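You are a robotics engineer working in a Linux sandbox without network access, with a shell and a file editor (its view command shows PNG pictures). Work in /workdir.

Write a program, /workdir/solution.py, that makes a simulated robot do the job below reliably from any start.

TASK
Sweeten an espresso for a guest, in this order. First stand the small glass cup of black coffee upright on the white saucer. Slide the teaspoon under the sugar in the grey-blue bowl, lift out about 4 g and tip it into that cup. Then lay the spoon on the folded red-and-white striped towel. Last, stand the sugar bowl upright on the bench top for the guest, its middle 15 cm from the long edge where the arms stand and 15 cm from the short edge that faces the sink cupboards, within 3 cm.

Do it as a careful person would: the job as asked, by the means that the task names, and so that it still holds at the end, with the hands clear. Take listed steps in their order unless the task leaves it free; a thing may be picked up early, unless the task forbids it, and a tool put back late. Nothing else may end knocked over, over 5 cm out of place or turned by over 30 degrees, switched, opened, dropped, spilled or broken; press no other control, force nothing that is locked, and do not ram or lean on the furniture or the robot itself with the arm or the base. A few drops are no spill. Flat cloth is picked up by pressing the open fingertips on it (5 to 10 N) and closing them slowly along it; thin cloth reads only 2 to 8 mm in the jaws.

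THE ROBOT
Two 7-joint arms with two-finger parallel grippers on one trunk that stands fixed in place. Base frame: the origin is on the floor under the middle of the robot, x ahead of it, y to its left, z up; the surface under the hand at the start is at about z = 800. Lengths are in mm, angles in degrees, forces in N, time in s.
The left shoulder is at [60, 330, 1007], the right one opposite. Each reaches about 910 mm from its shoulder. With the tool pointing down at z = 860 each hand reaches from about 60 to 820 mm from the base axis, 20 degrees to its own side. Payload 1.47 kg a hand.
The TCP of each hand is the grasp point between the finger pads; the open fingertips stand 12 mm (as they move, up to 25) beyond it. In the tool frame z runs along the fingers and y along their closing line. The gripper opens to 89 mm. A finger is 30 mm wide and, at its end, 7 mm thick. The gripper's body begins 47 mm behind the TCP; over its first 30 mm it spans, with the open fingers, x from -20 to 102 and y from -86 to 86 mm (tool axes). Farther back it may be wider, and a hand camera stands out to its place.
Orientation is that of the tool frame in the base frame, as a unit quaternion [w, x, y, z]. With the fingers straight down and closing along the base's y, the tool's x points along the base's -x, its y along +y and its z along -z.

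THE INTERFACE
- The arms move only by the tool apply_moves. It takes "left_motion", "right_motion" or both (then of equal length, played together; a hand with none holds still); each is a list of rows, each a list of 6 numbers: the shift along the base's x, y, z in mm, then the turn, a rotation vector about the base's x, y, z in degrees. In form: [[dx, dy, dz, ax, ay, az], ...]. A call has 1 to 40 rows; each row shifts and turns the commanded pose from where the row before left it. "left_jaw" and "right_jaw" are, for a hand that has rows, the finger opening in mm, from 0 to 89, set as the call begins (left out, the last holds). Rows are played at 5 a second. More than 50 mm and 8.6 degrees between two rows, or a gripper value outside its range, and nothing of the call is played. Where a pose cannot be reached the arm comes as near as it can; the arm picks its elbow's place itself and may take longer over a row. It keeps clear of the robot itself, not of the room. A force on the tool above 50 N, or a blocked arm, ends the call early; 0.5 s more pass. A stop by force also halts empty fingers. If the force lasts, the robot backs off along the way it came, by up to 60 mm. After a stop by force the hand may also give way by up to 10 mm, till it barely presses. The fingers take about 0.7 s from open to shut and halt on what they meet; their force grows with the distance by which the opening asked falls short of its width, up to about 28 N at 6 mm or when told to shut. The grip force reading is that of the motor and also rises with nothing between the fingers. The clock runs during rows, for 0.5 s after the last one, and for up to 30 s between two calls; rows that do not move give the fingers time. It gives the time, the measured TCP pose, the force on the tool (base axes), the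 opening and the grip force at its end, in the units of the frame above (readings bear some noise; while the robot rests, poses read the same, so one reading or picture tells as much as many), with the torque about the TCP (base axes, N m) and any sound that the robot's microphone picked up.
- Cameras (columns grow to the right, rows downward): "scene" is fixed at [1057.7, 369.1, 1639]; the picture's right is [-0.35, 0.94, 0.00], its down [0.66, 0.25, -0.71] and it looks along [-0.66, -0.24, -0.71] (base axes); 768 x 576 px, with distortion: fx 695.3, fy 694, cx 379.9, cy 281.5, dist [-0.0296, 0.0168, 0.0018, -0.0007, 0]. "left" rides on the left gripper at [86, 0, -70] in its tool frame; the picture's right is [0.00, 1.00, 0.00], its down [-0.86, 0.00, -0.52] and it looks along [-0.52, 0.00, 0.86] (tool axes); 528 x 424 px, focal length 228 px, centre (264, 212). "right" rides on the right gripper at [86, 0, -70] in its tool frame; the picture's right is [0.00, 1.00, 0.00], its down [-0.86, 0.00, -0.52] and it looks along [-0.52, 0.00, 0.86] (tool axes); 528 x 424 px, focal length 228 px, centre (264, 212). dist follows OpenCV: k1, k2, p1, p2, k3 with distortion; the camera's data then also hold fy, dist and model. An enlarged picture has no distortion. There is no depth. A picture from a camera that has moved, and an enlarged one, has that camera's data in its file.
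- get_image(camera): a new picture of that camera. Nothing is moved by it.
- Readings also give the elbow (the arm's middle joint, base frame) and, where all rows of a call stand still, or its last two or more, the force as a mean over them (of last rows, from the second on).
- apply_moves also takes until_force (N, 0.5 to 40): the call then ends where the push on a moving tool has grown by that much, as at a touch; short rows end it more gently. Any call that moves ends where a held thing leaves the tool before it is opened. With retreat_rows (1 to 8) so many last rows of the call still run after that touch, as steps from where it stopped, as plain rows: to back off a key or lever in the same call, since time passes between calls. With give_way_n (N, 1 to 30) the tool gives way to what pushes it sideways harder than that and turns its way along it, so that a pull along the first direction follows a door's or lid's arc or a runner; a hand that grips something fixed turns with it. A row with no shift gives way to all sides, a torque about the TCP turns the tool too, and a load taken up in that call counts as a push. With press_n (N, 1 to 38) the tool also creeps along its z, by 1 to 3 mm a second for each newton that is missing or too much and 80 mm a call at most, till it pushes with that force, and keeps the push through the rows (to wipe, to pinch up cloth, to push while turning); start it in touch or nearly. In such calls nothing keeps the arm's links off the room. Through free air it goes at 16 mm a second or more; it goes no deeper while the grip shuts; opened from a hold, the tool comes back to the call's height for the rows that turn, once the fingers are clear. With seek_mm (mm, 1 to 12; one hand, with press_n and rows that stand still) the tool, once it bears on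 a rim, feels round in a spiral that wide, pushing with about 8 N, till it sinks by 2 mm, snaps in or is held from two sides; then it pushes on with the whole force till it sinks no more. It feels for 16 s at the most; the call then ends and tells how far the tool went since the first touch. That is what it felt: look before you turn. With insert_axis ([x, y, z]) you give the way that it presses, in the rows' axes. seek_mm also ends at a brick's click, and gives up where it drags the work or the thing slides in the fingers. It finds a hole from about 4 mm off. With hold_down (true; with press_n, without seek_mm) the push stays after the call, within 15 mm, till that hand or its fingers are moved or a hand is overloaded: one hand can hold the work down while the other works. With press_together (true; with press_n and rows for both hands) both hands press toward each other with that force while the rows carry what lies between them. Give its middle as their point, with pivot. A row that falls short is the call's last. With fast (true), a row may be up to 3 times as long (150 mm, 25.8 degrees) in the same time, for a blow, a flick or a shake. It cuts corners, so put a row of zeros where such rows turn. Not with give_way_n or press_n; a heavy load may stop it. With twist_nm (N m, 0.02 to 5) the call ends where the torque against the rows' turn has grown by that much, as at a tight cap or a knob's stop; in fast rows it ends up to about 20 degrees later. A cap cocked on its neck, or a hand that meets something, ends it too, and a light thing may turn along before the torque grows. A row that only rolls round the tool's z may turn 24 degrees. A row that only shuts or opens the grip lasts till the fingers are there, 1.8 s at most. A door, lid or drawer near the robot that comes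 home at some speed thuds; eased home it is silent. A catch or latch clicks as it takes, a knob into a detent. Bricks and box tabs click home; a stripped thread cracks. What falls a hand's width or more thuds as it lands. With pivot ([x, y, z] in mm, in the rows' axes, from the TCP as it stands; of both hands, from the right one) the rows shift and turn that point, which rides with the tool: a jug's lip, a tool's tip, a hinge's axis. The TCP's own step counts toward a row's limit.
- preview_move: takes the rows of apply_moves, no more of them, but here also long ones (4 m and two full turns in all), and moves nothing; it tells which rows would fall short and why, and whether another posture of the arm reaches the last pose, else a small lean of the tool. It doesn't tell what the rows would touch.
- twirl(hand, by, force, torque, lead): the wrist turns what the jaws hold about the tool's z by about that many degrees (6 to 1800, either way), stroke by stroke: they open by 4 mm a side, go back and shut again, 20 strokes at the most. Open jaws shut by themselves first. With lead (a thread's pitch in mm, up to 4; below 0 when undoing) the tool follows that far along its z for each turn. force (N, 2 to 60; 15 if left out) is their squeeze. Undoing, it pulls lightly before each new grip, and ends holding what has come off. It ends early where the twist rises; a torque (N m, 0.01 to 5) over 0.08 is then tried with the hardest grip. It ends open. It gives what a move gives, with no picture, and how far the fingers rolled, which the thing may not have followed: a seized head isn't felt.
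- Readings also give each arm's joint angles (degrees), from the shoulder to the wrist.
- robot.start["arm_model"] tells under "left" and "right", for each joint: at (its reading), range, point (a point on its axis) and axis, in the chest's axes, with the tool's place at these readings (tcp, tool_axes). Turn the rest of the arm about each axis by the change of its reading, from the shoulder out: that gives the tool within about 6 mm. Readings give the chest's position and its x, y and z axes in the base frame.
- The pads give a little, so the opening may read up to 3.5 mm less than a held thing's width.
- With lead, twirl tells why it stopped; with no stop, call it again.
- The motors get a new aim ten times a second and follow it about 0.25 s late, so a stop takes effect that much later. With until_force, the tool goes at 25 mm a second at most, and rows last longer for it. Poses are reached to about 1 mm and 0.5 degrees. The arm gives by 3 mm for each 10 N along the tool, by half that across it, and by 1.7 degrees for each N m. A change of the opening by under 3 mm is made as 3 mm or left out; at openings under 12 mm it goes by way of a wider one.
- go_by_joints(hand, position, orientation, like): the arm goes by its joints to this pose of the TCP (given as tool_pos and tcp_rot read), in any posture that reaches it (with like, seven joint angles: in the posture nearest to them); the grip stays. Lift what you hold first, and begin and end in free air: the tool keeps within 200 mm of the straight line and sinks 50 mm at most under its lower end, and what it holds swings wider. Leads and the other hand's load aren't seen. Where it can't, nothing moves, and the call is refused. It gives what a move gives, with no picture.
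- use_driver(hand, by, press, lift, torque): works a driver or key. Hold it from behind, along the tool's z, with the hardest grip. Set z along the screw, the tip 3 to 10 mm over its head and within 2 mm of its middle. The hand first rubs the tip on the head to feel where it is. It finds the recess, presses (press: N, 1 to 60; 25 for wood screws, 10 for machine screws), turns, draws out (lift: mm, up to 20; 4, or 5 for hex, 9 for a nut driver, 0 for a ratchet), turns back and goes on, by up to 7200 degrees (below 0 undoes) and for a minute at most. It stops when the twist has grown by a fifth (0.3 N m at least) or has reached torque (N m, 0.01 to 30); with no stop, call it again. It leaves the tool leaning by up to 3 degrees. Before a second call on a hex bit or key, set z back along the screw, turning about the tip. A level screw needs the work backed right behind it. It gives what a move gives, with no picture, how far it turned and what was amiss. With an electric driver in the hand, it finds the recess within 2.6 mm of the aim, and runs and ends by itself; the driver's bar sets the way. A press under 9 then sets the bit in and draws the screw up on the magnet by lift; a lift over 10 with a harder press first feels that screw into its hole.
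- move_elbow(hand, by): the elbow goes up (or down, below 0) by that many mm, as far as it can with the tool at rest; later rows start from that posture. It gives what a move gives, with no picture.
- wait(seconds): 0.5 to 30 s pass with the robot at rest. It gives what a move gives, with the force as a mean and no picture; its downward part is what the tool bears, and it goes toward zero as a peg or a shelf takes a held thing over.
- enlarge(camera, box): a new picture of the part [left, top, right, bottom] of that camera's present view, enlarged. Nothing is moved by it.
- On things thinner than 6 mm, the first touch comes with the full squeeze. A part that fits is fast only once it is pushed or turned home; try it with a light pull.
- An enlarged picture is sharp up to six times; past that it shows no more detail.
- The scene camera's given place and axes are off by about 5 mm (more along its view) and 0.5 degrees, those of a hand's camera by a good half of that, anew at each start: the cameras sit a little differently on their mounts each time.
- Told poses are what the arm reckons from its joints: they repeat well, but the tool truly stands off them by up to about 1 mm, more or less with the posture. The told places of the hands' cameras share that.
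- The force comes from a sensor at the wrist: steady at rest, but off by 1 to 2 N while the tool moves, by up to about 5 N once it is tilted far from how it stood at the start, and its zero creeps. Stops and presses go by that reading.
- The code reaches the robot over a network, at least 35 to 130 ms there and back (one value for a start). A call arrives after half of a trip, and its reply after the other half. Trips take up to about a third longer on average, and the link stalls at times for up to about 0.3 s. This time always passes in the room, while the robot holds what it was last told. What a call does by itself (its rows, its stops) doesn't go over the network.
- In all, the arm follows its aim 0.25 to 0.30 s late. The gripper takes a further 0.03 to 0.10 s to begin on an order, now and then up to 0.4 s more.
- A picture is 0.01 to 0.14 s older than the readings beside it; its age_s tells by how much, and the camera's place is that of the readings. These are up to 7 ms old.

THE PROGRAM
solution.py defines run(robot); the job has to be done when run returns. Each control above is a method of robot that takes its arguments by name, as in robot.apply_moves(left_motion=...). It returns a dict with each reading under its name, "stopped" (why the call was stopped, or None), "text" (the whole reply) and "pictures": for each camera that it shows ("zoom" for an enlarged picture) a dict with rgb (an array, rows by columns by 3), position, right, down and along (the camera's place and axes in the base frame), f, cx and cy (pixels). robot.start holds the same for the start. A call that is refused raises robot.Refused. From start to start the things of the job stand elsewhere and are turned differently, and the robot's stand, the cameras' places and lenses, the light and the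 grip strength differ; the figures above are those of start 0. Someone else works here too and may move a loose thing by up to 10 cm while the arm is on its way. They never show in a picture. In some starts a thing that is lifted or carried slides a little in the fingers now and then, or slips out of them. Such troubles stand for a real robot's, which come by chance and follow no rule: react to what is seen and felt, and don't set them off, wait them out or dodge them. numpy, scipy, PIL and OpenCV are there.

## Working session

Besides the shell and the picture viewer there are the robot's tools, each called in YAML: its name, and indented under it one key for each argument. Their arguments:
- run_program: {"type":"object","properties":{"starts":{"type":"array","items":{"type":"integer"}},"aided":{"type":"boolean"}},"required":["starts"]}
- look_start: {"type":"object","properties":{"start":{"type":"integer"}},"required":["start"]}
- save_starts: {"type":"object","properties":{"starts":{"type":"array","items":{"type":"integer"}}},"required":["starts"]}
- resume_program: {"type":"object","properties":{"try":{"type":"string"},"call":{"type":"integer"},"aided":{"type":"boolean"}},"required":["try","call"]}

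Start 0 reads:
t: 0.0
left_tool_pos: [499.0, 383.9, 1062.2]
left_tcp_rot: [0.0, 0.0, 1.0, 0.0]
left_force: [0.0, 0.0, 0.0]
left_wrist_torque: [0.0, 0.0, 0.0]
left_width: 88.9
left_grip_force: 0.1
left_joint angles: [-86.7, -23.8, 66.4, 108.3, 21.9, 82.3, 154.6]
left_elbow: [102.0, 227.9, 1282.9]
right_tool_pos: [382.7, -82.2, 1094.3]
right_tcp_rot: [0.0, 0.0, 1.0, 0.0]
right_force: [0.0, 0.0, 0.0]
right_wrist_torque: [0.0, 0.0, 0.0]
right_width: 88.9
right_grip_force: 0.0
right_joint angles: [43.6, -13.7, -5.2, 110.4, -1.3, 83.3, -141.4]
right_elbow: [50.2, -345.8, 1304.1]
chest position: [-0.0, -0.1, 1007.0]
chest axes: [[1.0, -0.0002, 0.0], [0.0002, 1.0, 0.0], [0.0, 0.0, 1.0]]
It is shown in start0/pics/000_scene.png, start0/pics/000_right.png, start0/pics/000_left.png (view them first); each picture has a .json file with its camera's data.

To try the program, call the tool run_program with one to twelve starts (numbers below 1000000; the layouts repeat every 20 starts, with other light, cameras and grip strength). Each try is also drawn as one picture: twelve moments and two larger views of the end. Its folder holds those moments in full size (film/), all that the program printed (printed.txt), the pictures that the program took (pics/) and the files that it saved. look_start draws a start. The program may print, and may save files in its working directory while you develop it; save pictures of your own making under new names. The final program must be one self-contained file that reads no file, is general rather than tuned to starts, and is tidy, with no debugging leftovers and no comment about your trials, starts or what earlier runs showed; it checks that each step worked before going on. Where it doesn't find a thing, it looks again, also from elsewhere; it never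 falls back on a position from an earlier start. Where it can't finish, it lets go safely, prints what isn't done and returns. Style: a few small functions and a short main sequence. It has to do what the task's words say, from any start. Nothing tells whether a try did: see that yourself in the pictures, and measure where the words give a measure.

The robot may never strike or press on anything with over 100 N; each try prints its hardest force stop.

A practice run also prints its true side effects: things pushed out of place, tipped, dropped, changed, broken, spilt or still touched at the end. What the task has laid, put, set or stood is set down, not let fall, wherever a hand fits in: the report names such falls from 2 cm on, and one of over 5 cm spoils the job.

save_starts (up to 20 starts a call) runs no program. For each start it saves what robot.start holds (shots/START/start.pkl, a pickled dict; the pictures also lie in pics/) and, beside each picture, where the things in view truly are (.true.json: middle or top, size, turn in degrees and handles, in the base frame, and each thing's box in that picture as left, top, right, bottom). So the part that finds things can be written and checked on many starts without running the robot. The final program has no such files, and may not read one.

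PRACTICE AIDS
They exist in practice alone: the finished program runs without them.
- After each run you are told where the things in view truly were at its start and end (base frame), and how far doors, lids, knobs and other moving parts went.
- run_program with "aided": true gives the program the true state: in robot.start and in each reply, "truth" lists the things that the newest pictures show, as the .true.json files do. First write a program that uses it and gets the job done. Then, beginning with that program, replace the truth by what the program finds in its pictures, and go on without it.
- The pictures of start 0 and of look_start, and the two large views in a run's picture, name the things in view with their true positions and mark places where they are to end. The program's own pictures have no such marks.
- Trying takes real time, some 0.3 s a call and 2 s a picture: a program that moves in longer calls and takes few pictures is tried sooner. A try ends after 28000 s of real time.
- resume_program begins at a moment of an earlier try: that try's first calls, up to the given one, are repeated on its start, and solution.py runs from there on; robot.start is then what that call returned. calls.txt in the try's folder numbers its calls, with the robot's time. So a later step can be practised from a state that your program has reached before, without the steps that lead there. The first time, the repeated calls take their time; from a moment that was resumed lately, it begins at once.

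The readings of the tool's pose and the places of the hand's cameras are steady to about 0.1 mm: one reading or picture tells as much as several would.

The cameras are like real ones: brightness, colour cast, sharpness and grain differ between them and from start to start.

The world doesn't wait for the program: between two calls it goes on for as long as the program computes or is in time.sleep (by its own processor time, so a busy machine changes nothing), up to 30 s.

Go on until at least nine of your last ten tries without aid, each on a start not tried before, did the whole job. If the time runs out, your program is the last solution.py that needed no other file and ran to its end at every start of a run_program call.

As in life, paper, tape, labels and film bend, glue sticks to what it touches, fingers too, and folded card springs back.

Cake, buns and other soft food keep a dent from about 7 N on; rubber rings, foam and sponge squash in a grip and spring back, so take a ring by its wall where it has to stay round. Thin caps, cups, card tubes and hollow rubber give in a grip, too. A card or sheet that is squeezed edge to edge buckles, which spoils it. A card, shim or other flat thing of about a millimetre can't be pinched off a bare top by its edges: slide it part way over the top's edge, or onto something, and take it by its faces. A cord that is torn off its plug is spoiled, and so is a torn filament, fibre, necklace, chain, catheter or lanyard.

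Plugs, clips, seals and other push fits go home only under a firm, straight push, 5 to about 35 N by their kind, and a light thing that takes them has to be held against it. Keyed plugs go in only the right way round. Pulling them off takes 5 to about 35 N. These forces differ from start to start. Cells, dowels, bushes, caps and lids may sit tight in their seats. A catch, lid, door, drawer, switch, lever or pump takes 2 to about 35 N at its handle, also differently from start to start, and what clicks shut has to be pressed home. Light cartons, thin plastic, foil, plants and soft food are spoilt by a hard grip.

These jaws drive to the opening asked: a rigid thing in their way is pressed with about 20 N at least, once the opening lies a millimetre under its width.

```bash
cd /workdir && ls -laR . | head -50 && cat start0/pics/*.json; nproc; free -g; python3 -V; pip list 2>/dev/null
```

```text
.:
total 16
drwxr-xr-x  4 agent agent 4096 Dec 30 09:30 .
drwxr-xr-x 22 root  root  4096 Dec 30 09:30 ..
drwxr-xr-x  2 agent agent 4096 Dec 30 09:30 pics
drwxr-xr-x  3 agent agent 4096 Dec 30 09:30 start0

./pics:
total 8
drwxr-xr-x 2 agent agent 4096 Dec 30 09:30 .
drwxr-xr-x 4 agent agent 4096 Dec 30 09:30 ..

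./start0:
total 12
drwxr-xr-x 3 agent agent 4096 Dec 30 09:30 .
drwxr-xr-x 4 agent agent 4096 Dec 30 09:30 ..
drwxr-xr-x 2 agent agent 4096 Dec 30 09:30 pics

./start0/pics:
total 1320
drwxr-xr-x 2 agent agent   4096 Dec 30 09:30 .
drwxr-xr-x 3 agent agent   4096 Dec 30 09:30 ..
-rw-r--r-- 1 agent agent    195 Jan  1  1970 000_left.json
-rw-r--r-- 1 agent agent 352832 Jan  1  1970 000_left.png
-rw-r--r-- 1 agent agent    194 Jan  1  1970 000_right.json
-rw-r--r-- 1 agent agent 320966 Jan  1  1970 000_right.png
-rw-r--r-- 1 agent agent    274 Jan  1  1970 000_scene.json
-rw-r--r-- 1 agent agent 650729 Jan  1  1970 000_scene.png
{"position": [411.9, 383.5, 1133.0], "right": [0.0013, 1.0, -0.0006], "down": [0.8558, -0.0008, 0.5173], "along": [0.5173, -0.0012, -0.8558], "f": 228.5, "cx": 264.0, "cy": 212.0, "age_s": 0.034}{"position": [296.9, -81.4, 1164.1], "right": [0.0004, 1.0, -0.0016], "down": [0.8556, 0.0005, 0.5178], "along": [0.5178, -0.0016, -0.8556], "f": 228.5, "cx": 264.0, "cy": 212.0, "age_s": 0.025}{"position": [1057.7, 369.1, 1639.0], "right": [-0.3466, 0.938, 0.0], "down": [0.6646, 0.2456, -0.7057], "along": [-0.6619, -0.2446, -0.7085], "f": 695.3, "cx": 379.9, "cy": 281.5, "fy": 694.0, "dist": [-0.0296, 0.0168, 0.0018, -0.0007, 0], "model": "radial", "age_s": 0.08}2
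               total        used        free      shared  buff/cache   available
Mem:               3           0           3           0           0           3
Swap:              0           0           0
Python 3.13.15
```

View /workdir/start0/pics/000_scene.png

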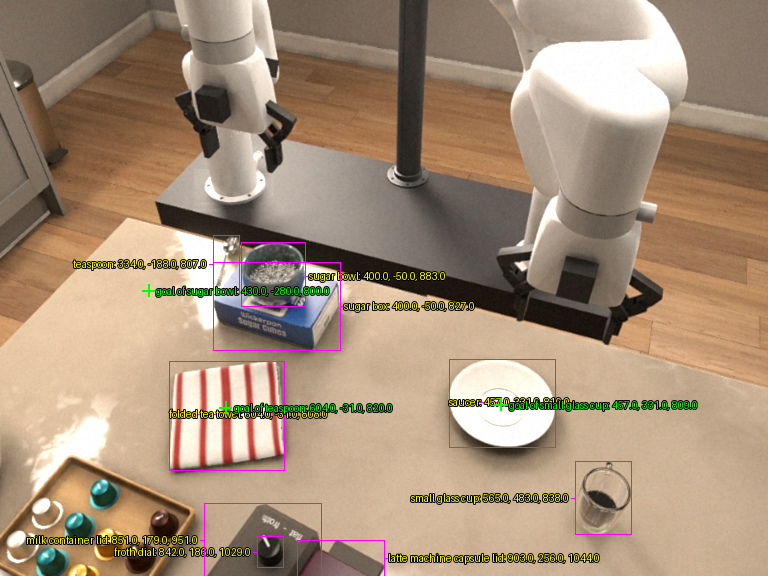

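View /workdir/start0/pics/000_right.png

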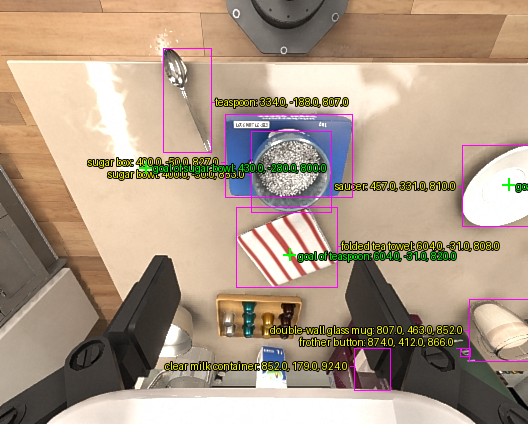

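View /workdir/start0/pics/000_left.png

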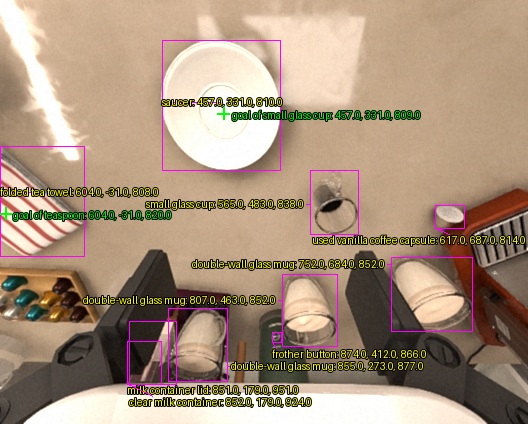

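save_starts:
  starts: [0,1,2,3,4,5,6,7,8,9,10,11,12,13,14,15,16,17,18,19]

```text
shots/0: start.pkl, pics/000_scene.true.json, pics/000_right.true.json, pics/000_left.true.json
shots/1: start.pkl, pics/000_scene.true.json, pics/000_right.true.json, pics/000_left.true.json
shots/2: start.pkl, pics/000_scene.true.json, pics/000_right.true.json, pics/000_left.true.json
shots/3: start.pkl, pics/000_scene.true.json, pics/000_right.true.json, pics/000_left.true.json
shots/4: start.pkl, pics/000_scene.true.json, pics/000_right.true.json, pics/000_left.true.json
shots/5: start.pkl, pics/000_scene.true.json, pics/000_right.true.json, pics/000_left.true.json
shots/6: start.pkl, pics/000_scene.true.json, pics/000_right.true.json, pics/000_left.true.json
shots/7: start.pkl, pics/000_scene.true.json, pics/000_right.true.json, pics/000_left.true.json
shots/8: start.pkl, pics/000_scene.true.json, pics/000_right.true.json, pics/000_left.true.json
shots/9: start.pkl, pics/000_scene.true.json, pics/000_right.true.json, pics/000_left.true.json
shots/10: start.pkl, pics/000_scene.true.json, pics/000_right.true.json, pics/000_left.true.json
shots/11: start.pkl, pics/000_scene.true.json, pics/000_right.true.json, pics/000_left.true.json
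shots/12: start.pkl, pics/000_scene.true.json, pics/000_right.true.json, pics/000_left.true.json
shots/13: start.pkl, pics/000_scene.true.json, pics/000_right.true.json, pics/000_left.true.json
shots/14: start.pkl, pics/000_scene.true.json, pics/000_right.true.json, pics/000_left.true.json
shots/15: start.pkl, pics/000_scene.true.json, pics/000_right.true.json, pics/000_left.true.json
shots/16: start.pkl, pics/000_scene.true.json, pics/000_right.true.json, pics/000_left.true.json
shots/17: start.pkl, pics/000_scene.true.json, pics/000_right.true.json, pics/000_left.true.json
shots/18: start.pkl, pics/000_scene.true.json, pics/000_right.true.json, pics/000_left.true.json
shots/19: start.pkl, pics/000_scene.true.json, pics/000_right.true.json, pics/000_left.true.json
```

```bash
cd /workdir && ls shots/0 shots/0/pics; cat shots/0/pics/000_scene.true.json; echo; cat shots/0/pics/000_right.true.json; echo; python3 -c "
import pickle
d=pickle.load(open('shots/0/start.pkl','rb'))
for k,v in d.items():
    if k=='pictures':
        for c,p in v.items(): print(c,{a:(b if a!='rgb' else b.shape) for a,b in p.items()})
    else: print(k,v)
import cv2, scipy, numpy, PIL
print(cv2.__version__, scipy.__version__, numpy.__version__, PIL.__version__)
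"; python3 -c "import matplotlib" ; python3 -c "import mujoco"; python3 -c "import sklearn"; which gcc g++ cc
```

```text
shots/0:
pics
start.pkl

shots/0/pics:
000_left.json
000_left.png
000_left.true.json
000_right.json
000_right.png
000_right.true.json
000_scene.json
000_scene.png
000_scene.true.json
{"time_s": 0.0, "things": [{"name": "small glass cup", "centre": [565.0, 483.0, 838.0], "size": [82.0, 56.0, 76.0], "yaw": 179.0, "tilt": 0, "foot_top_z": [800.0, 876.0], "box": [575, 461, 631, 534]}, {"name": "saucer", "centre": [457.0, 331.0, 810.0], "size": [150.0, 148.0, 20.0], "yaw": 73.0, "tilt": 0, "foot_top_z": [800.0, 820.0], "box": [449, 359, 555, 447]}, {"name": "teaspoon", "centre": [334.0, -188.0, 807.0], "size": [140.0, 29.0, 14.0], "yaw": -165.0, "tilt": 0, "foot_top_z": [800.0, 814.0], "handles": [[353.0, -183.0, 807.0]], "box": [213, 235, 239, 294]}, {"name": "sugar bowl", "centre": [400.0, -50.0, 883.0], "size": [96.0, 94.0, 58.0], "yaw": -90.0, "tilt": 0, "foot_top_z": [854.0, 912.0], "box": [241, 242, 305, 306]}, {"name": "folded tea towel", "centre": [604.0, -31.0, 808.0], "size": [158.0, 164.0, 17.0], "yaw": -61.0, "tilt": 0, "foot_top_z": [799.0, 817.0], "box": [169, 361, 284, 470]}, {"name": "coffee bench front", "top": [420.0, 520.0, 800.0], "size": [1800.0, 250.0], "yaw": -90.0}, {"name": "sugar box", "centre": [400.0, -50.0, 827.0], "size": [170.0, 112.0, 54.0], "yaw": -90.0, "tilt": 0, "foot_top_z": [800.0, 854.0], "box": [213, 262, 340, 350]}, {"name": "double-wall glass mug", "centre": [807.0, 463.0, 852.0], "size": [127.0, 91.0, 104.0], "yaw": -6.0, "tilt": 0, "foot_top_z": [800.0, 904.0]}, {"name": "froth dial", "centre": [842.0, 186.0, 1029.0], "handles": [[842.0, 186.0, 1030.0]], "moves": "turns", "axis": [0.0, 0.0, 1.0], "pivot": [842.0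, 186.0, 1021.0], "now": 60.0, "shut_open": [-60.0, 60.0], "box": [257, 536, 283, 567]}, {"name": "used vanilla coffee capsule", "centre": [617.0, 687.0, 814.0], "size": [37.0, 37.0, 26.0], "yaw": -86.0, "tilt": 107, "foot_top_z": [790.0, 839.0]}, {"name": "milk container lid", "centre": [851.0, 179.0, 951.0], "size": [71.0, 101.0, 139.0], "yaw": -98.0, "tilt": 0, "foot_top_z": [882.0, 1021.0], "box": [204, 503, 321, 580]}, {"name": "frother button", "centre": [874.0, 412.0, 866.0], "handles": [[871.0, 411.0, 866.0]], "moves": "slides", "axis": [0.96, 0.27, 0.0], "now": -0.0, "shut_open": [0.0, 2.0]}, {"name": "latte machine capsule lid", "centre": [903.0, 256.0, 1044.0], "handles": [[834.0, 266.0, 1054.0]], "moves": "turns", "axis": [0.14, 0.99, 0.0], "pivot": [963.0, 248.0, 1029.0], "now": -0.0, "shut_open": [0.0, 85.0], "box": [297, 540, 384, 580]}, {"name": "double-wall glass mug", "centre": [855.0, 273.0, 877.0], "size": [127.0, 91.0, 104.0], "yaw": 136.0, "tilt": 0, "foot_top_z": [824.0, 929.0]}, {"name": "double-wall glass mug", "centre": [752.0, 684.0, 852.0], "size": [127.0, 91.0, 104.0], "yaw": 56.0, "tilt": 0, "foot_top_z": [800.0, 904.0]}, {"name": "clear milk container", "centre": [852.0, 179.0, 924.0], "size": [69.0, 100.0, 100.0], "yaw": -98.0, "tilt": 0, "foot_top_z": [874.0, 974.0]}]}
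{"time_s": 0.0, "things": [{"name": "small glass cup", "centre": [565.0, 483.0, 838.0], "size": [82.0, 56.0, 76.0], "yaw": 179.0, "tilt": 0, "foot_top_z": [800.0, 876.0]}, {"name": "saucer", "centre": [457.0, 331.0, 810.0], "size": [150.0, 148.0, 20.0], "yaw": 73.0, "tilt": 0, "foot_top_z": [800.0, 820.0], "box": [462, 145, 528, 226]}, {"name": "teaspoon", "centre": [334.0, -188.0, 807.0], "size": [140.0, 29.0, 14.0], "yaw": -165.0, "tilt": 0, "foot_top_z": [800.0, 814.0], "handles": [[353.0, -183.0, 807.0]], "box": [163, 48, 211, 152]}, {"name": "sugar bowl", "centre": [400.0, -50.0, 883.0], "size": [96.0, 94.0, 58.0], "yaw": -90.0, "tilt": 0, "foot_top_z": [854.0, 912.0], "box": [251, 131, 331, 212]}, {"name": "folded tea towel", "centre": [604.0, -31.0, 808.0], "size": [158.0, 164.0, 17.0], "yaw": -61.0, "tilt": 0, "foot_top_z": [799.0, 817.0], "box": [236, 207, 337, 287]}, {"name": "coffee bench front", "top": [420.0, 520.0, 800.0], "size": [1800.0, 250.0], "yaw": -90.0}, {"name": "sugar box", "centre": [400.0, -50.0, 827.0], "size": [170.0, 112.0, 54.0], "yaw": -90.0, "tilt": 0, "foot_top_z": [800.0, 854.0], "box": [225, 114, 352, 197]}, {"name": "double-wall glass mug", "centre": [807.0, 463.0, 852.0], "size": [127.0, 91.0, 104.0], "yaw": -6.0, "tilt": 0, "foot_top_z": [800.0, 904.0], "box": [469, 299, 528, 361]}, {"name": "froth dial", "centre": [842.0, 186.0, 1029.0], "handles": [[842.0, 186.0, 1030.0]], "moves": "turns", "axis": [0.0, 0.0, 1.0], "pivot": [842.0, 186.0, 1021.0], "now": 60.0, "shut_open": [-60.0, 60.0]}, {"name": "used vanilla coffee capsule", "centre": [617.0, 687.0, 814.0], "size": [37.0, 37.0, 26.0], "yaw": -86.0, "tilt": 107, "foot_top_z": [790.0, 839.0]}, {"name": "milk container lid", "centre": [851.0, 179.0, 951.0], "size": [71.0, 101.0, 139.0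], "yaw": -98.0, "tilt": 0, "foot_top_z": [882.0, 1021.0]}, {"name": "frother button", "centre": [874.0, 412.0, 866.0], "handles": [[871.0, 411.0, 866.0]], "moves": "slides", "axis": [0.96, 0.27, 0.0], "now": -0.0, "shut_open": [0.0, 2.0], "box": [460, 348, 470, 356]}, {"name": "latte machine capsule lid", "centre": [903.0, 256.0, 1044.0], "handles": [[834.0, 266.0, 1054.0]], "moves": "turns", "axis": [0.14, 0.99, 0.0], "pivot": [963.0, 248.0, 1029.0], "now": -0.0, "shut_open": [0.0, 85.0]}, {"name": "double-wall glass mug", "centre": [855.0, 273.0, 877.0], "size": [127.0, 91.0, 104.0], "yaw": 136.0, "tilt": 0, "foot_top_z": [824.0, 929.0]}, {"name": "double-wall glass mug", "centre": [752.0, 684.0, 852.0], "size": [127.0, 91.0, 104.0], "yaw": 56.0, "tilt": 0, "foot_top_z": [800.0, 904.0]}, {"name": "clear milk container", "centre": [852.0, 179.0, 924.0], "size": [69.0, 100.0, 100.0], "yaw": -98.0, "tilt": 0, "foot_top_z": [874.0, 974.0], "box": [354, 348, 390, 390]}]}
stopped None
text t: 0.0
left_tool_pos: [499.0, 383.9, 1062.2]
left_tcp_rot: [0.0, 0.0, 1.0, 0.0]
left_force: [0.0, 0.0, 0.0]
left_wrist_torque: [0.0, 0.0, 0.0]
left_width: 88.9
left_grip_force: 0.1
left_joint angles: [-86.7, -23.8, 66.4, 108.3, 21.9, 82.3, 154.6]
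left_elbow: [102.0, 227.9, 1282.9]
right_tool_pos: [382.7, -82.2, 1094.3]
right_tcp_rot: [0.0, 0.0, 1.0, 0.0]
right_force: [0.0, 0.0, 0.0]
right_wrist_torque: [0.0, 0.0, 0.0]
right_width: 88.9
right_grip_force: 0.0
right_joint angles: [43.6, -13.7, -5.2, 110.4, -1.3, 83.3, -141.4]
right_elbow: [50.2, -345.8, 1304.1]
chest position: [-0.0, -0.1, 1007.0]
chest axes: [[1.0, -0.0002, 0.0], [0.0002, 1.0, 0.0], [0.0, 0.0, 1.0]]
t 0.0
left_tool_pos [499.0, 383.9, 1062.2]
left_tcp_rot [0.0, 0.0, 1.0, 0.0]
left_force [0.0, 0.0, 0.0]
left_wrist_torque [0.0, 0.0, 0.0]
left_width 88.9
left_grip_force 0.1
left_joint angles [-86.7, -23.8, 66.4, 108.3, 21.9, 82.3, 154.6]
left_elbow [102.0, 227.9, 1282.9]
right_tool_pos [382.7, -82.2, 1094.3]
right_tcp_rot [0.0, 0.0, 1.0, 0.0]
right_force [0.0, 0.0, 0.0]
right_wrist_torque [0.0, 0.0, 0.0]
right_width 88.9
right_grip_force 0.0
right_joint angles [43.6, -13.7, -5.2, 110.4, -1.3, 83.3, -141.4]
right_elbow [50.2, -345.8, 1304.1]
chest position [-0.0, -0.1, 1007.0]
chest axes [[1.0, -0.0002, 0.0], [0.0002, 1.0, 0.0], [0.0, 0.0, 1.0]]
scene {'position': array([1057.7,  369.1, 1639. ]), 'right': array([-0.3466,  0.938 ,  0.    ]), 'down': array([ 0.6646,  0.2456, -0.7057]), 'along': array([-0.6619, -0.2446, -0.7085]), 'f': 695.3, 'cx': 379.9, 'cy': 281.5, 'fy': 694.0, 'dist': array([-0.0296,  0.0168,  0.0018, -0.0007,  0.    ]), 'model': 'radial', 'age_s': 0.08, 'rgb': (576, 768, 3)}
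right {'position': array([ 296.9,  -81.4, 1164.1]), 'right': array([ 4.0e-04,  1.0e+00, -1.6e-03]), 'down': array([8.556e-01, 5.000e-04, 5.178e-01]), 'along': array([ 0.5178, -0.0016, -0.8556]), 'f': 228.5, 'cx': 264.0, 'cy': 212.0, 'age_s': 0.025, 'rgb': (424, 528, 3)}
left {'position': array([ 411.9,  383.5, 1133. ]), 'right': array([ 1.3e-03,  1.0e+00, -6.0e-04]), 'down': array([ 8.558e-01, -8.000e-04,  5.173e-01]), 'along': array([ 0.5173, -0.0012, -0.8558]), 'f': 228.5, 'cx': 264.0, 'cy': 212.0, 'age_s': 0.034, 'rgb': (424, 528, 3)}
arm_model {'left': {'at': [-86.75, -23.84, 66.41, 108.3, 21.94, 82.33, 154.62], 'range': [[-175.0, 175.0], [-116.0, 118.0], [-175.0, 175.0], [-3.0, 181.0], [-175.0, 175.0], [-95.0, 178.0], [-175.0, 175.0]], 'point': [[60.0, 330.0, 0.0], [60.0, 330.0, 0.0], [53.3, 211.8, 268.0], [102.4, 228.2, 276.5], [430.2, 351.5, 302.0], [430.2, 351.5, 302.0], [498.9, 384.0, 205.0]], 'axis': [[0.0, 0.0, -1.0], [-0.9984, 0.0567, 0.0], [0.0229, 0.4036, -0.9147], [-0.352, 0.8596, 0.3704], [-0.8956, -0.4244, 0.1336], [-0.4282, 0.9037, 0.0002], [0.0002, -0.0002, 1.0]], 'slides': [False, False, False, False, False, False, False], 'tcp': [498.9, 384.1, 55.2], 'tool_axes': [[-1.0, 0.0005, 0.0002], [0.0005, 1.0, 0.0002], [-0.0002, 0.0002, -1.0]]}, 'right': {'at': [43.56, -13.73, -5.19, 110.37, -1.26, 83.32, -141.35], 'range': [[-175.0, 175.0], [-116.0, 118.0], [-175.0, 175.0], [-3.0, 181.0], [-175.0, 175.0], [-95.0, 178.0], [-175.0, 175.0]], 'point': [[60.0, -330.0, 0.0], [60.0, -330.0, 0.0], [9.6, -377.9, 284.6], [49.7, -346.4, 297.0], [323.4, -129.5, 334.1], [323.4, -129.5, 334.1], [382.7, -82.1, 237.1]], 'axis': [[0.0, 0.0, 1.0], [-0.6891, 0.7246, 0.0], [-0.172, -0.1636, 0.9714], [-0.6226, 0.7822, 0.0215], [0.7755, 0.6205, -0.1165], [-0.6248, 0.7808, -0.0004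], [0.0001, -0.0004, -1.0]], 'slides': [False, False, False, False, False, False, False], 'tcp': [382.8, -82.2, 87.3], 'tool_axes': [[-1.0, -0.0003, -0.0001], [-0.0003, 1.0, -0.0004], [0.0001, -0.0004, -1.0]]}}
4.12.0 1.16.1 2.3.5 12.3.0Traceback (most recent call last):
  File "<string>", line 1, in <module>
    import matplotlib
ModuleNotFoundError: No module named 'matplotlib'
Traceback (most recent call last):
  File "<string>", line 1, in <module>
    import sklearn
ModuleNotFoundError: No module named 'sklearn'
which: no gcc in (/usr/local/sbin:/usr/local/bin:/usr/sbin:/usr/bin:/sbin:/bin)
which: no g++ in (/usr/local/sbin:/usr/local/bin:/usr/sbin:/usr/bin:/sbin:/bin)
which: no cc in (/usr/local/sbin:/usr/local/bin:/usr/sbin:/usr/bin:/sbin:/bin)
```

```bash
cd /workdir && mkdir -p tools view && cat > tools/mont.py <<'E'
import pickle, numpy as np, cv2, json, sys
def load(i): return pickle.load(open(f'/workdir/shots/{i}/start.pkl','rb'))
def truth(i):
    T={}
    for c in ('scene','right','left'):
        for t in json.load(open(f'/workdir/shots/{i}/pics/000_{c}.true.json'))['things']:
            T.setdefault(t['name'],t)
    return T
def mont(ims,cols,name):
    h=max(i.shape[0] for i in ims); w=max(i.shape[1] for i in ims)
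    rows=(len(ims)+cols-1)//cols
    M=np.zeros((rows*h,cols*w,3),np.uint8)
    for k,im in enumerate(ims):
        if im.ndim==2: im=np.dstack([im]*3)
        M[k//cols*h:k//cols*h+im.shape[0],k%cols*w:k%cols*w+im.shape[1]]=im
    cv2.imwrite(f'/workdir/view/{name}.png',M[...,::-1])
if __name__=='__main__':
    for b in range(0,20,4):
        mont([load(i)['pictures']['scene']['rgb'] for i in range(b,b+4)],2,f'scene{b}')
    for i in range(20):
        T=truth(i); s=load(i)
        print(i,s['left_tool_pos'],s['right_tool_pos'],s['left_tcp_rot'],s['right_tcp_rot'],s['pictures']['scene']['position'], s['chest position'])
        for n in ['small glass cup','saucer','teaspoon','sugar bowl','folded tea towel','sugar box','coffee bench front']:
            t=T.get(n)
            if t: print('   ',n,t.get('centre',t.get('top')),t['size'],t['yaw'],t.get('foot_top_z'),t.get('handles',''))
E
python3 tools/mont.py
```

```text
0 [499.0, 383.9, 1062.2] [382.7, -82.2, 1094.3] [0.0, 0.0, 1.0, 0.0] [0.0, 0.0, 1.0, 0.0] [1057.7  369.1 1639. ] [-0.0, -0.1, 1007.0]
    small glass cup [565.0, 483.0, 838.0] [82.0, 56.0, 76.0] 179.0 [800.0, 876.0] 
    saucer [457.0, 331.0, 810.0] [150.0, 148.0, 20.0] 73.0 [800.0, 820.0] 
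    teaspoon [334.0, -188.0, 807.0] [140.0, 29.0, 14.0] -165.0 [800.0, 814.0] [[353.0, -183.0, 807.0]]
    sugar bowl [400.0, -50.0, 883.0] [96.0, 94.0, 58.0] -90.0 [854.0, 912.0] 
    folded tea towel [604.0, -31.0, 808.0] [158.0, 164.0, 17.0] -61.0 [799.0, 817.0] 
    sugar box [400.0, -50.0, 827.0] [170.0, 112.0, 54.0] -90.0 [800.0, 854.0] 
    coffee bench front [420.0, 520.0, 800.0] [1800.0, 250.0] -90.0 None 
1 [366.3, 138.1, 1146.0] [402.0, -229.6, 1062.4] [-0.001, 0.001, 1.0, 0.001] [0.0, 0.001, 1.0, 0.0] [1228.6 -312.4 1417.8] [-0.0, 0.0, 1006.7]
    small glass cup [655.0, 415.0, 838.0] [82.0, 56.0, 76.0] 42.0 [800.0, 876.0] 
    saucer [492.0, 102.0, 810.0] [150.0, 148.0, 20.0] -170.0 [800.0, 820.0] 
    teaspoon [419.0, -369.0, 807.0] [140.0, 29.0, 14.0] 37.0 [800.0, 814.0] [[404.0, -381.0, 807.0]]
    sugar bowl [450.0, -100.0, 883.0] [96.0, 94.0, 58.0] -90.0 [854.0, 912.0] 
    folded tea towel [653.0, -144.0, 808.0] [158.0, 164.0, 17.0] 61.0 [799.0, 817.0] 
    sugar box [450.0, -100.0, 827.0] [170.0, 112.0, 54.0] -90.0 [800.0, 854.0] 
    coffee bench front [470.0, 470.0, 800.0] [1800.0, 250.0] -90.0 None 
2 [382.3, 566.5, 1057.1] [413.0, -208.9, 1083.0] [-0.002, 0.002, 1.0, 0.0] [0.0, 0.0, 1.0, -0.001] [1063.5 -354.1 1643.2] [0.0, -0.2, 1007.2]
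    small glass cup [771.0, 165.0, 838.0] [82.0, 56.0, 76.0] 20.0 [800.0, 876.0] 
    saucer [475.0, 120.0, 810.0] [150.0, 148.0, 20.0] 160.0 [800.0, 820.0] 
    teaspoon [591.0, -328.0, 807.0] [140.0, 29.0, 14.0] -25.0 [800.0, 814.0] [[573.0, -320.0, 807.0]]
    sugar bowl [500.0, -100.0, 883.0] [96.0, 94.0, 58.0] -90.0 [854.0, 912.0] 
    folded tea towel [720.0, -138.0, 808.0] [158.0, 164.0, 17.0] 177.0 [799.0, 817.0] 
    sugar box [500.0, -100.0, 827.0] [170.0, 112.0, 54.0] -90.0 [800.0, 854.0] 
    coffee bench front [520.0, 470.0, 800.0] [1800.0, 250.0] -90.0 None 
3 [344.1, 612.3, 1153.9] [460.1, -186.6, 1044.8] [0.0, 0.0, 1.0, 0.0] [0.0, 0.0, 1.0, 0.0] [1671.3  182.2 1735.4] [-0.3, 0.0, 1007.1]
    small glass cup [757.0, 428.0, 838.0] [82.0, 56.0, 76.0] 67.0 [800.0, 876.0] 
    saucer [519.0, 310.0, 810.0] [150.0, 148.0, 20.0] 59.0 [800.0, 820.0] 
    teaspoon [577.0, -353.0, 807.0] [140.0, 29.0, 14.0] 29.0 [800.0, 814.0] [[560.0, -363.0, 807.0]]
    sugar bowl [500.0, -100.0, 883.0] [96.0, 94.0, 58.0] -90.0 [854.0, 912.0] 
    folded tea towel [718.0, -115.0, 808.0] [158.0, 164.0, 17.0] 29.0 [799.0, 817.0] 
    sugar box [500.0, -100.0, 827.0] [170.0, 112.0, 54.0] -90.0 [800.0, 854.0] 
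    coffee bench front [520.0, 470.0, 800.0] [1800.0, 250.0] -90.0 None 
4 [352.6, 603.2, 1064.7] [436.9, -235.3, 1130.3] [0.0, 0.0, 1.0, 0.0] [0.0, 0.001, 1.0, 0.001] [1092.1  499.7 1661.3] [0.0, -0.0, 1006.9]
    small glass cup [615.0, 347.0, 838.0] [82.0, 56.0, 76.0] 23.0 [800.0, 876.0] 
    saucer [408.0, 219.0, 810.0] [150.0, 148.0, 20.0] -77.0 [800.0, 820.0] 
    teaspoon [435.0, -428.0, 807.0] [140.0, 29.0, 14.0] 114.0 [800.0, 814.0] [[443.0, -446.0, 807.0]]
    sugar bowl [450.0, -100.0, 883.0] [96.0, 94.0, 58.0] -90.0 [854.0, 912.0] 
    folded tea towel [673.0, 42.0, 808.0] [158.0, 164.0, 17.0] 29.0 [799.0, 817.0] 
    sugar box [450.0, -100.0, 827.0] [170.0, 112.0, 54.0] -90.0 [800.0, 854.0] 
    coffee bench front [470.0, 470.0, 800.0] [1800.0, 250.0] -90.0 None 
5 [340.1, 616.2, 1147.9] [352.2, -171.2, 1114.8] [0.0, 0.0, 1.0, 0.0] [0.0, 0.0, 1.0, 0.0] [1064.2  -71.6 1827.8] [0.1, 0.2, 1007.0]
    small glass cup [638.0, 426.0, 838.0] [82.0, 56.0, 76.0] -84.0 [800.0, 876.0] 
    saucer [526.0, 150.0, 810.0] [150.0, 148.0, 20.0] 82.0 [800.0, 820.0] 
    teaspoon [442.0, -181.0, 807.0] [140.0, 29.0, 14.0] -164.0 [800.0, 814.0] [[461.0, -176.0, 807.0]]
    sugar bowl [450.0, -50.0, 883.0] [96.0, 94.0, 58.0] -90.0 [854.0, 912.0] 
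    folded tea towel [660.0, -259.0, 808.0] [158.0, 164.0, 17.0] 24.0 [799.0, 817.0] 
    sugar box [450.0, -50.0, 827.0] [170.0, 112.0, 54.0] -90.0 [800.0, 854.0] 
    coffee bench front [470.0, 520.0, 800.0] [1800.0, 250.0] -90.0 None 
6 [411.6, 212.1, 1083.7] [402.3, -227.9, 1057.1] [0.0, 0.0, 1.0, 0.0] [0.0, -0.001, 1.0, 0.0] [1040.3 -563.8 1427.7] [0.1, 0.2, 1006.9]
    small glass cup [674.0, 202.0, 838.0] [82.0, 56.0, 76.0] -161.0 [800.0, 876.0] 
    saucer [504.0, 395.0, 810.0] [150.0, 148.0, 20.0] -171.0 [800.0, 820.0] 
    teaspoon [445.0, -350.0, 807.0] [140.0, 29.0, 14.0] -55.0 [800.0, 814.0] [[434.0, -334.0, 807.0]]
    sugar bowl [450.0, -50.0, 883.0] [96.0, 94.0, 58.0] -90.0 [854.0, 912.0] 
    folded tea towel [665.0, -143.0, 808.0] [158.0, 164.0, 17.0] 9.0 [799.0, 817.0] 
    sugar box [450.0, -50.0, 827.0] [170.0, 112.0, 54.0] -90.0 [800.0, 854.0] 
    coffee bench front [470.0, 520.0, 800.0] [1800.0, 250.0] -90.0 None 
7 [384.2, 257.4, 1139.7] [375.0, -113.0, 1128.9] [0.001, 0.0, 1.0, 0.0] [0.0, 0.0, 1.0, 0.0] [ 749.9 -529.6 1611.7] [-0.0, -0.1, 1007.0]
    small glass cup [700.0, 472.0, 838.0] [82.0, 56.0, 76.0] -160.0 [800.0, 876.0] 
    saucer [433.0, 385.0, 810.0] [150.0, 148.0, 20.0] 20.0 [800.0, 820.0] 
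    teaspoon [412.0, -246.0, 807.0] [140.0, 29.0, 14.0] 156.0 [800.0, 814.0] [[430.0, -254.0, 807.0]]
    sugar bowl [450.0, -50.0, 883.0] [96.0, 94.0, 58.0] -90.0 [854.0, 912.0] 
    folded tea towel [647.0, -90.0, 808.0] [158.0, 164.0, 17.0] 5.0 [799.0, 817.0] 
    sugar box [450.0, -50.0, 827.0] [170.0, 112.0, 54.0] -90.0 [800.0, 854.0] 
    coffee bench front [470.0, 520.0, 800.0] [1800.0, 250.0] -90.0 None 
8 [350.8, 605.5, 1076.2] [364.4, -143.5, 1106.9] [-0.001, 0.001, 1.0, 0.0] [0.0, 0.0, 1.0, 0.0] [1241.6 -152.4 1603.8] [-0.2, 0.1, 1007.1]
    small glass cup [676.0, 284.0, 838.0] [82.0, 56.0, 76.0] 164.0 [800.0, 876.0] 
    saucer [455.0, 337.0, 810.0] [150.0, 148.0, 20.0] 49.0 [800.0, 820.0] 
    teaspoon [584.0, -365.0, 807.0] [140.0, 29.0, 14.0] 42.0 [800.0, 814.0] [[570.0, -378.0, 807.0]]
    sugar bowl [450.0, -50.0, 883.0] [96.0, 94.0, 58.0] -90.0 [854.0, 912.0] 
    folded tea towel [646.0, -136.0, 808.0] [158.0, 164.0, 17.0] 149.0 [799.0, 817.0] 
    sugar box [450.0, -50.0, 827.0] [170.0, 112.0, 54.0] -90.0 [800.0, 854.0] 
    coffee bench front [470.0, 520.0, 800.0] [1800.0, 250.0] -90.0 None 
9 [351.7, 604.4, 1056.9] [440.8, -141.6, 1056.4] [0.0, 0.001, 1.0, 0.0] [0.0, 0.0, 1.0, 0.0] [ 899.1 -504.2 1525.7] [0.2, 0.1, 1007.1]
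    small glass cup [717.0, 223.0, 838.0] [82.0, 56.0, 76.0] -173.0 [800.0, 876.0] 
    saucer [384.0, 318.0, 810.0] [150.0, 148.0, 20.0] -17.0 [800.0, 820.0] 
    teaspoon [407.0, -302.0, 807.0] [140.0, 29.0, 14.0] 172.0 [800.0, 814.0] [[426.0, -305.0, 807.0]]
    sugar bowl [400.0, -50.0, 883.0] [96.0, 94.0, 58.0] -90.0 [854.0, 912.0] 
    folded tea towel [619.0, -71.0, 808.0] [158.0, 164.0, 17.0] -84.0 [799.0, 817.0] 
    sugar box [400.0, -50.0, 827.0] [170.0, 112.0, 54.0] -90.0 [800.0, 854.0] 
    coffee bench front [420.0, 520.0, 800.0] [1800.0, 250.0] -90.0 None 
10 [318.3, 636.5, 1084.3] [369.5, -129.1, 1143.9] [0.0, 0.0, 1.0, -0.001] [0.0, 0.0, 1.0, 0.0] [ 998.4 -153.3 1683.4] [0.1, 0.2, 1007.0]
    small glass cup [660.0, 314.0, 838.0] [82.0, 56.0, 76.0] 130.0 [800.0, 876.0] 
    saucer [360.0, 441.0, 810.0] [150.0, 148.0, 20.0] 174.0 [800.0, 820.0] 
    teaspoon [396.0, -306.0, 807.0] [140.0, 29.0, 14.0] -3.0 [800.0, 814.0] [[377.0, -305.0, 807.0]]
    sugar bowl [400.0, 0.0, 883.0] [96.0, 94.0, 58.0] -90.0 [854.0, 912.0] 
    folded tea towel [602.0, -39.0, 808.0] [158.0, 164.0, 17.0] -108.0 [799.0, 817.0] 
    sugar box [400.0, 0.0, 827.0] [170.0, 112.0, 54.0] -90.0 [800.0, 854.0] 
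    coffee bench front [420.0, 570.0, 800.0] [1800.0, 250.0] -90.0 None 
11 [350.0, 606.5, 1123.2] [370.4, -127.3, 1148.1] [0.0, -0.001, 1.0, 0.0] [0.0, 0.0, 1.0, 0.0] [1.2311e+03 1.0000e-01 1.6733e+03] [0.0, -0.1, 1007.0]
    small glass cup [776.0, 287.0, 838.0] [82.0, 56.0, 76.0] -167.0 [800.0, 876.0] 
    saucer [537.0, 363.0, 810.0] [150.0, 148.0, 20.0] 168.0 [800.0, 820.0] 
    teaspoon [404.0, -266.0, 807.0] [140.0, 29.0, 14.0] 92.0 [800.0, 814.0] [[405.0, -285.0, 807.0]]
    sugar bowl [500.0, -100.0, 883.0] [96.0, 94.0, 58.0] -90.0 [854.0, 912.0] 
    folded tea towel [690.0, -117.0, 808.0] [158.0, 164.0, 17.0] -110.0 [799.0, 817.0] 
    sugar box [500.0, -100.0, 827.0] [170.0, 112.0, 54.0] -90.0 [800.0, 854.0] 
    coffee bench front [520.0, 470.0, 800.0] [1800.0, 250.0] -90.0 None 
12 [298.4, 651.2, 1080.7] [379.2, -99.0, 1132.3] [0.0, -0.002, 1.0, -0.001] [0.0, 0.001, 1.0, 0.0] [ 679.5 -601.3 1518.8] [-0.1, -0.2, 1007.0]
    small glass cup [658.0, 445.0, 838.0] [82.0, 56.0, 76.0] -1.0 [800.0, 876.0] 
    saucer [438.0, 326.0, 810.0] [150.0, 148.0, 20.0] -101.0 [800.0, 820.0] 
    teaspoon [563.0, -222.0, 807.0] [140.0, 29.0, 14.0] 120.0 [800.0, 814.0] [[573.0, -239.0, 807.0]]
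    sugar bowl [450.0, 0.0, 883.0] [96.0, 94.0, 58.0] -90.0 [854.0, 912.0] 
    folded tea towel [645.0, 2.0, 808.0] [158.0, 164.0, 17.0] -134.0 [799.0, 817.0] 
    sugar box [450.0, 0.0, 827.0] [170.0, 112.0, 54.0] -90.0 [800.0, 854.0] 
    coffee bench front [470.0, 570.0, 800.0] [1800.0, 250.0] -90.0 None 
13 [337.5, 619.0, 1121.2] [361.8, -149.9, 1119.6] [0.0, 0.0, 1.0, -0.001] [0.0, 0.0, 1.0, 0.0] [1236.   125.2 1610.4] [0.1, 0.2, 1007.0]
    small glass cup [723.0, 235.0, 838.0] [82.0, 56.0, 76.0] 155.0 [800.0, 876.0] 
    saucer [458.0, 378.0, 810.0] [150.0, 148.0, 20.0] -147.0 [800.0, 820.0] 
    teaspoon [483.0, -184.0, 807.0] [140.0, 29.0, 14.0] 173.0 [800.0, 814.0] [[502.0, -186.0, 807.0]]
    sugar bowl [450.0, -50.0, 883.0] [96.0, 94.0, 58.0] -90.0 [854.0, 912.0] 
    folded tea towel [642.0, -27.0, 808.0] [158.0, 164.0, 17.0] 170.0 [799.0, 817.0] 
    sugar box [450.0, -50.0, 827.0] [170.0, 112.0, 54.0] -90.0 [800.0, 854.0] 
    coffee bench front [470.0, 520.0, 800.0] [1800.0, 250.0] -90.0 None 
14 [407.8, 219.0, 1091.6] [429.3, -172.0, 1049.9] [0.0, 0.0, 1.0, 0.0] [0.0, 0.0, 1.0, 0.0] [ 909.   277.8 1629. ] [-0.0, 0.0, 1007.1]
    small glass cup [624.0, 308.0, 838.0] [82.0, 56.0, 76.0] 68.0 [800.0, 876.0] 
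    saucer [358.0, 201.0, 810.0] [150.0, 148.0, 20.0] 4.0 [800.0, 820.0] 
    teaspoon [348.0, -300.0, 807.0] [140.0, 29.0, 14.0] -94.0 [800.0, 814.0] [[349.0, -281.0, 807.0]]
    sugar bowl [400.0, 0.0, 883.0] [96.0, 94.0, 58.0] -90.0 [854.0, 912.0] 
    folded tea towel [600.0, -51.0, 808.0] [158.0, 164.0, 17.0] -93.0 [799.0, 817.0] 
    sugar box [400.0, 0.0, 827.0] [170.0, 112.0, 54.0] -90.0 [800.0, 854.0] 
    coffee bench front [420.0, 570.0, 800.0] [1800.0, 250.0] -90.0 None 
15 [333.5, 622.7, 1066.0] [370.3, -128.3, 1078.6] [0.0, 0.0, 1.0, 0.0] [0.001, 0.0, 1.0, 0.0] [1071.3  256.3 1739.6] [-0.1, -0.1, 1006.9]
    small glass cup [706.0, 405.0, 838.0] [82.0, 56.0, 76.0] -76.0 [800.0, 876.0] 
    saucer [458.0, 176.0, 810.0] [150.0, 148.0, 20.0] 28.0 [800.0, 820.0] 
    teaspoon [436.0, -234.0, 807.0] [140.0, 29.0, 14.0] 111.0 [800.0, 814.0] [[443.0, -252.0, 807.0]]
    sugar bowl [500.0, -50.0, 883.0] [96.0, 94.0, 58.0] -90.0 [854.0, 912.0] 
    folded tea towel [676.0, -100.0, 808.0] [158.0, 164.0, 17.0] 92.0 [799.0, 817.0] 
    sugar box [500.0, -50.0, 827.0] [170.0, 112.0, 54.0] -90.0 [800.0, 854.0] 
    coffee bench front [520.0, 520.0, 800.0] [1800.0, 250.0] -90.0 None 
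16 [340.8, 616.1, 1092.3] [373.9, -116.6, 1085.4] [0.0, 0.0, 1.0, 0.0] [0.0, 0.0, 1.0, 0.0] [1062.5  539.6 1717.2] [0.1, -0.1, 1007.0]
    small glass cup [686.0, 419.0, 838.0] [82.0, 56.0, 76.0] -139.0 [800.0, 876.0] 
    saucer [508.0, 304.0, 810.0] [150.0, 148.0, 20.0] -21.0 [800.0, 820.0] 
    teaspoon [525.0, -318.0, 807.0] [140.0, 29.0, 14.0] 104.0 [800.0, 814.0] [[530.0, -337.0, 807.0]]
    sugar bowl [500.0, -100.0, 883.0] [96.0, 94.0, 58.0] -90.0 [854.0, 912.0] 
    folded tea towel [709.0, -118.0, 808.0] [158.0, 164.0, 17.0] -137.0 [799.0, 817.0] 
    sugar box [500.0, -100.0, 827.0] [170.0, 112.0, 54.0] -90.0 [800.0, 854.0] 
    coffee bench front [520.0, 470.0, 800.0] [1800.0, 250.0] -90.0 None 
17 [391.5, 555.0, 1103.0] [395.1, -240.6, 1082.2] [0.0, 0.0, 1.0, 0.0] [0.0, 0.0, 1.0, 0.0] [ 832.1  764.6 2034.1] [0.0, -0.2, 1007.1]
    small glass cup [667.0, 167.0, 838.0] [82.0, 56.0, 76.0] -2.0 [800.0, 876.0] 
    saucer [432.0, 170.0, 810.0] [150.0, 148.0, 20.0] 143.0 [800.0, 820.0] 
    teaspoon [336.0, -412.0, 807.0] [140.0, 29.0, 14.0] -1.0 [800.0, 814.0] [[317.0, -412.0, 807.0]]
    sugar bowl [400.0, -100.0, 883.0] [96.0, 94.0, 58.0] -90.0 [854.0, 912.0] 
    folded tea towel [610.0, -170.0, 808.0] [158.0, 164.0, 17.0] 8.0 [799.0, 817.0] 
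    sugar box [400.0, -100.0, 827.0] [170.0, 112.0, 54.0] -90.0 [800.0, 854.0] 
    coffee bench front [420.0, 470.0, 800.0] [1800.0, 250.0] -90.0 None 
18 [373.9, 578.5, 1080.8] [438.0, -242.8, 1105.1] [0.0, 0.0, 1.0, 0.0] [0.0, 0.001, 1.0, 0.001] [ 546.9  806.  1752.1] [-0.1, 0.1, 1007.0]
    small glass cup [624.0, 312.0, 838.0] [82.0, 56.0, 76.0] 66.0 [800.0, 876.0] 
    saucer [392.0, 178.0, 810.0] [150.0, 148.0, 20.0] -98.0 [800.0, 820.0] 
    teaspoon [525.0, -306.0, 807.0] [140.0, 29.0, 14.0] 75.0 [800.0, 814.0] [[520.0, -325.0, 807.0]]
    sugar bowl [450.0, -100.0, 883.0] [96.0, 94.0, 58.0] -90.0 [854.0, 912.0] 
    folded tea towel [676.0, -310.0, 808.0] [158.0, 164.0, 17.0] 178.0 [799.0, 817.0] 
    sugar box [450.0, -100.0, 827.0] [170.0, 112.0, 54.0] -90.0 [800.0, 854.0] 
    coffee bench front [470.0, 470.0, 800.0] [1800.0, 250.0] -90.0 None 
19 [359.5, 154.8, 1094.3] [366.0, -139.2, 1143.4] [0.0, 0.0, 1.0, 0.0] [0.0, 0.0, 1.0, 0.0] [ 945.4 -319.4 1667.9] [0.2, 0.0, 1007.1]
    small glass cup [602.0, 416.0, 838.0] [82.0, 56.0, 76.0] -116.0 [800.0, 876.0] 
    saucer [443.0, 208.0, 810.0] [150.0, 148.0, 20.0] 138.0 [800.0, 820.0] 
    teaspoon [581.0, -218.0, 807.0] [140.0, 29.0, 14.0] -42.0 [800.0, 814.0] [[567.0, -205.0, 807.0]]
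    sugar bowl [450.0, -50.0, 883.0] [96.0, 94.0, 58.0] -90.0 [854.0, 912.0] 
    folded tea towel [675.0, -8.0, 808.0] [158.0, 164.0, 17.0] 26.0 [799.0, 817.0] 
    sugar box [450.0, -50.0, 827.0] [170.0, 112.0, 54.0] -90.0 [800.0, 854.0] 
    coffee bench front [470.0, 520.0, 800.0] [1800.0, 250.0] -90.0 None 
```

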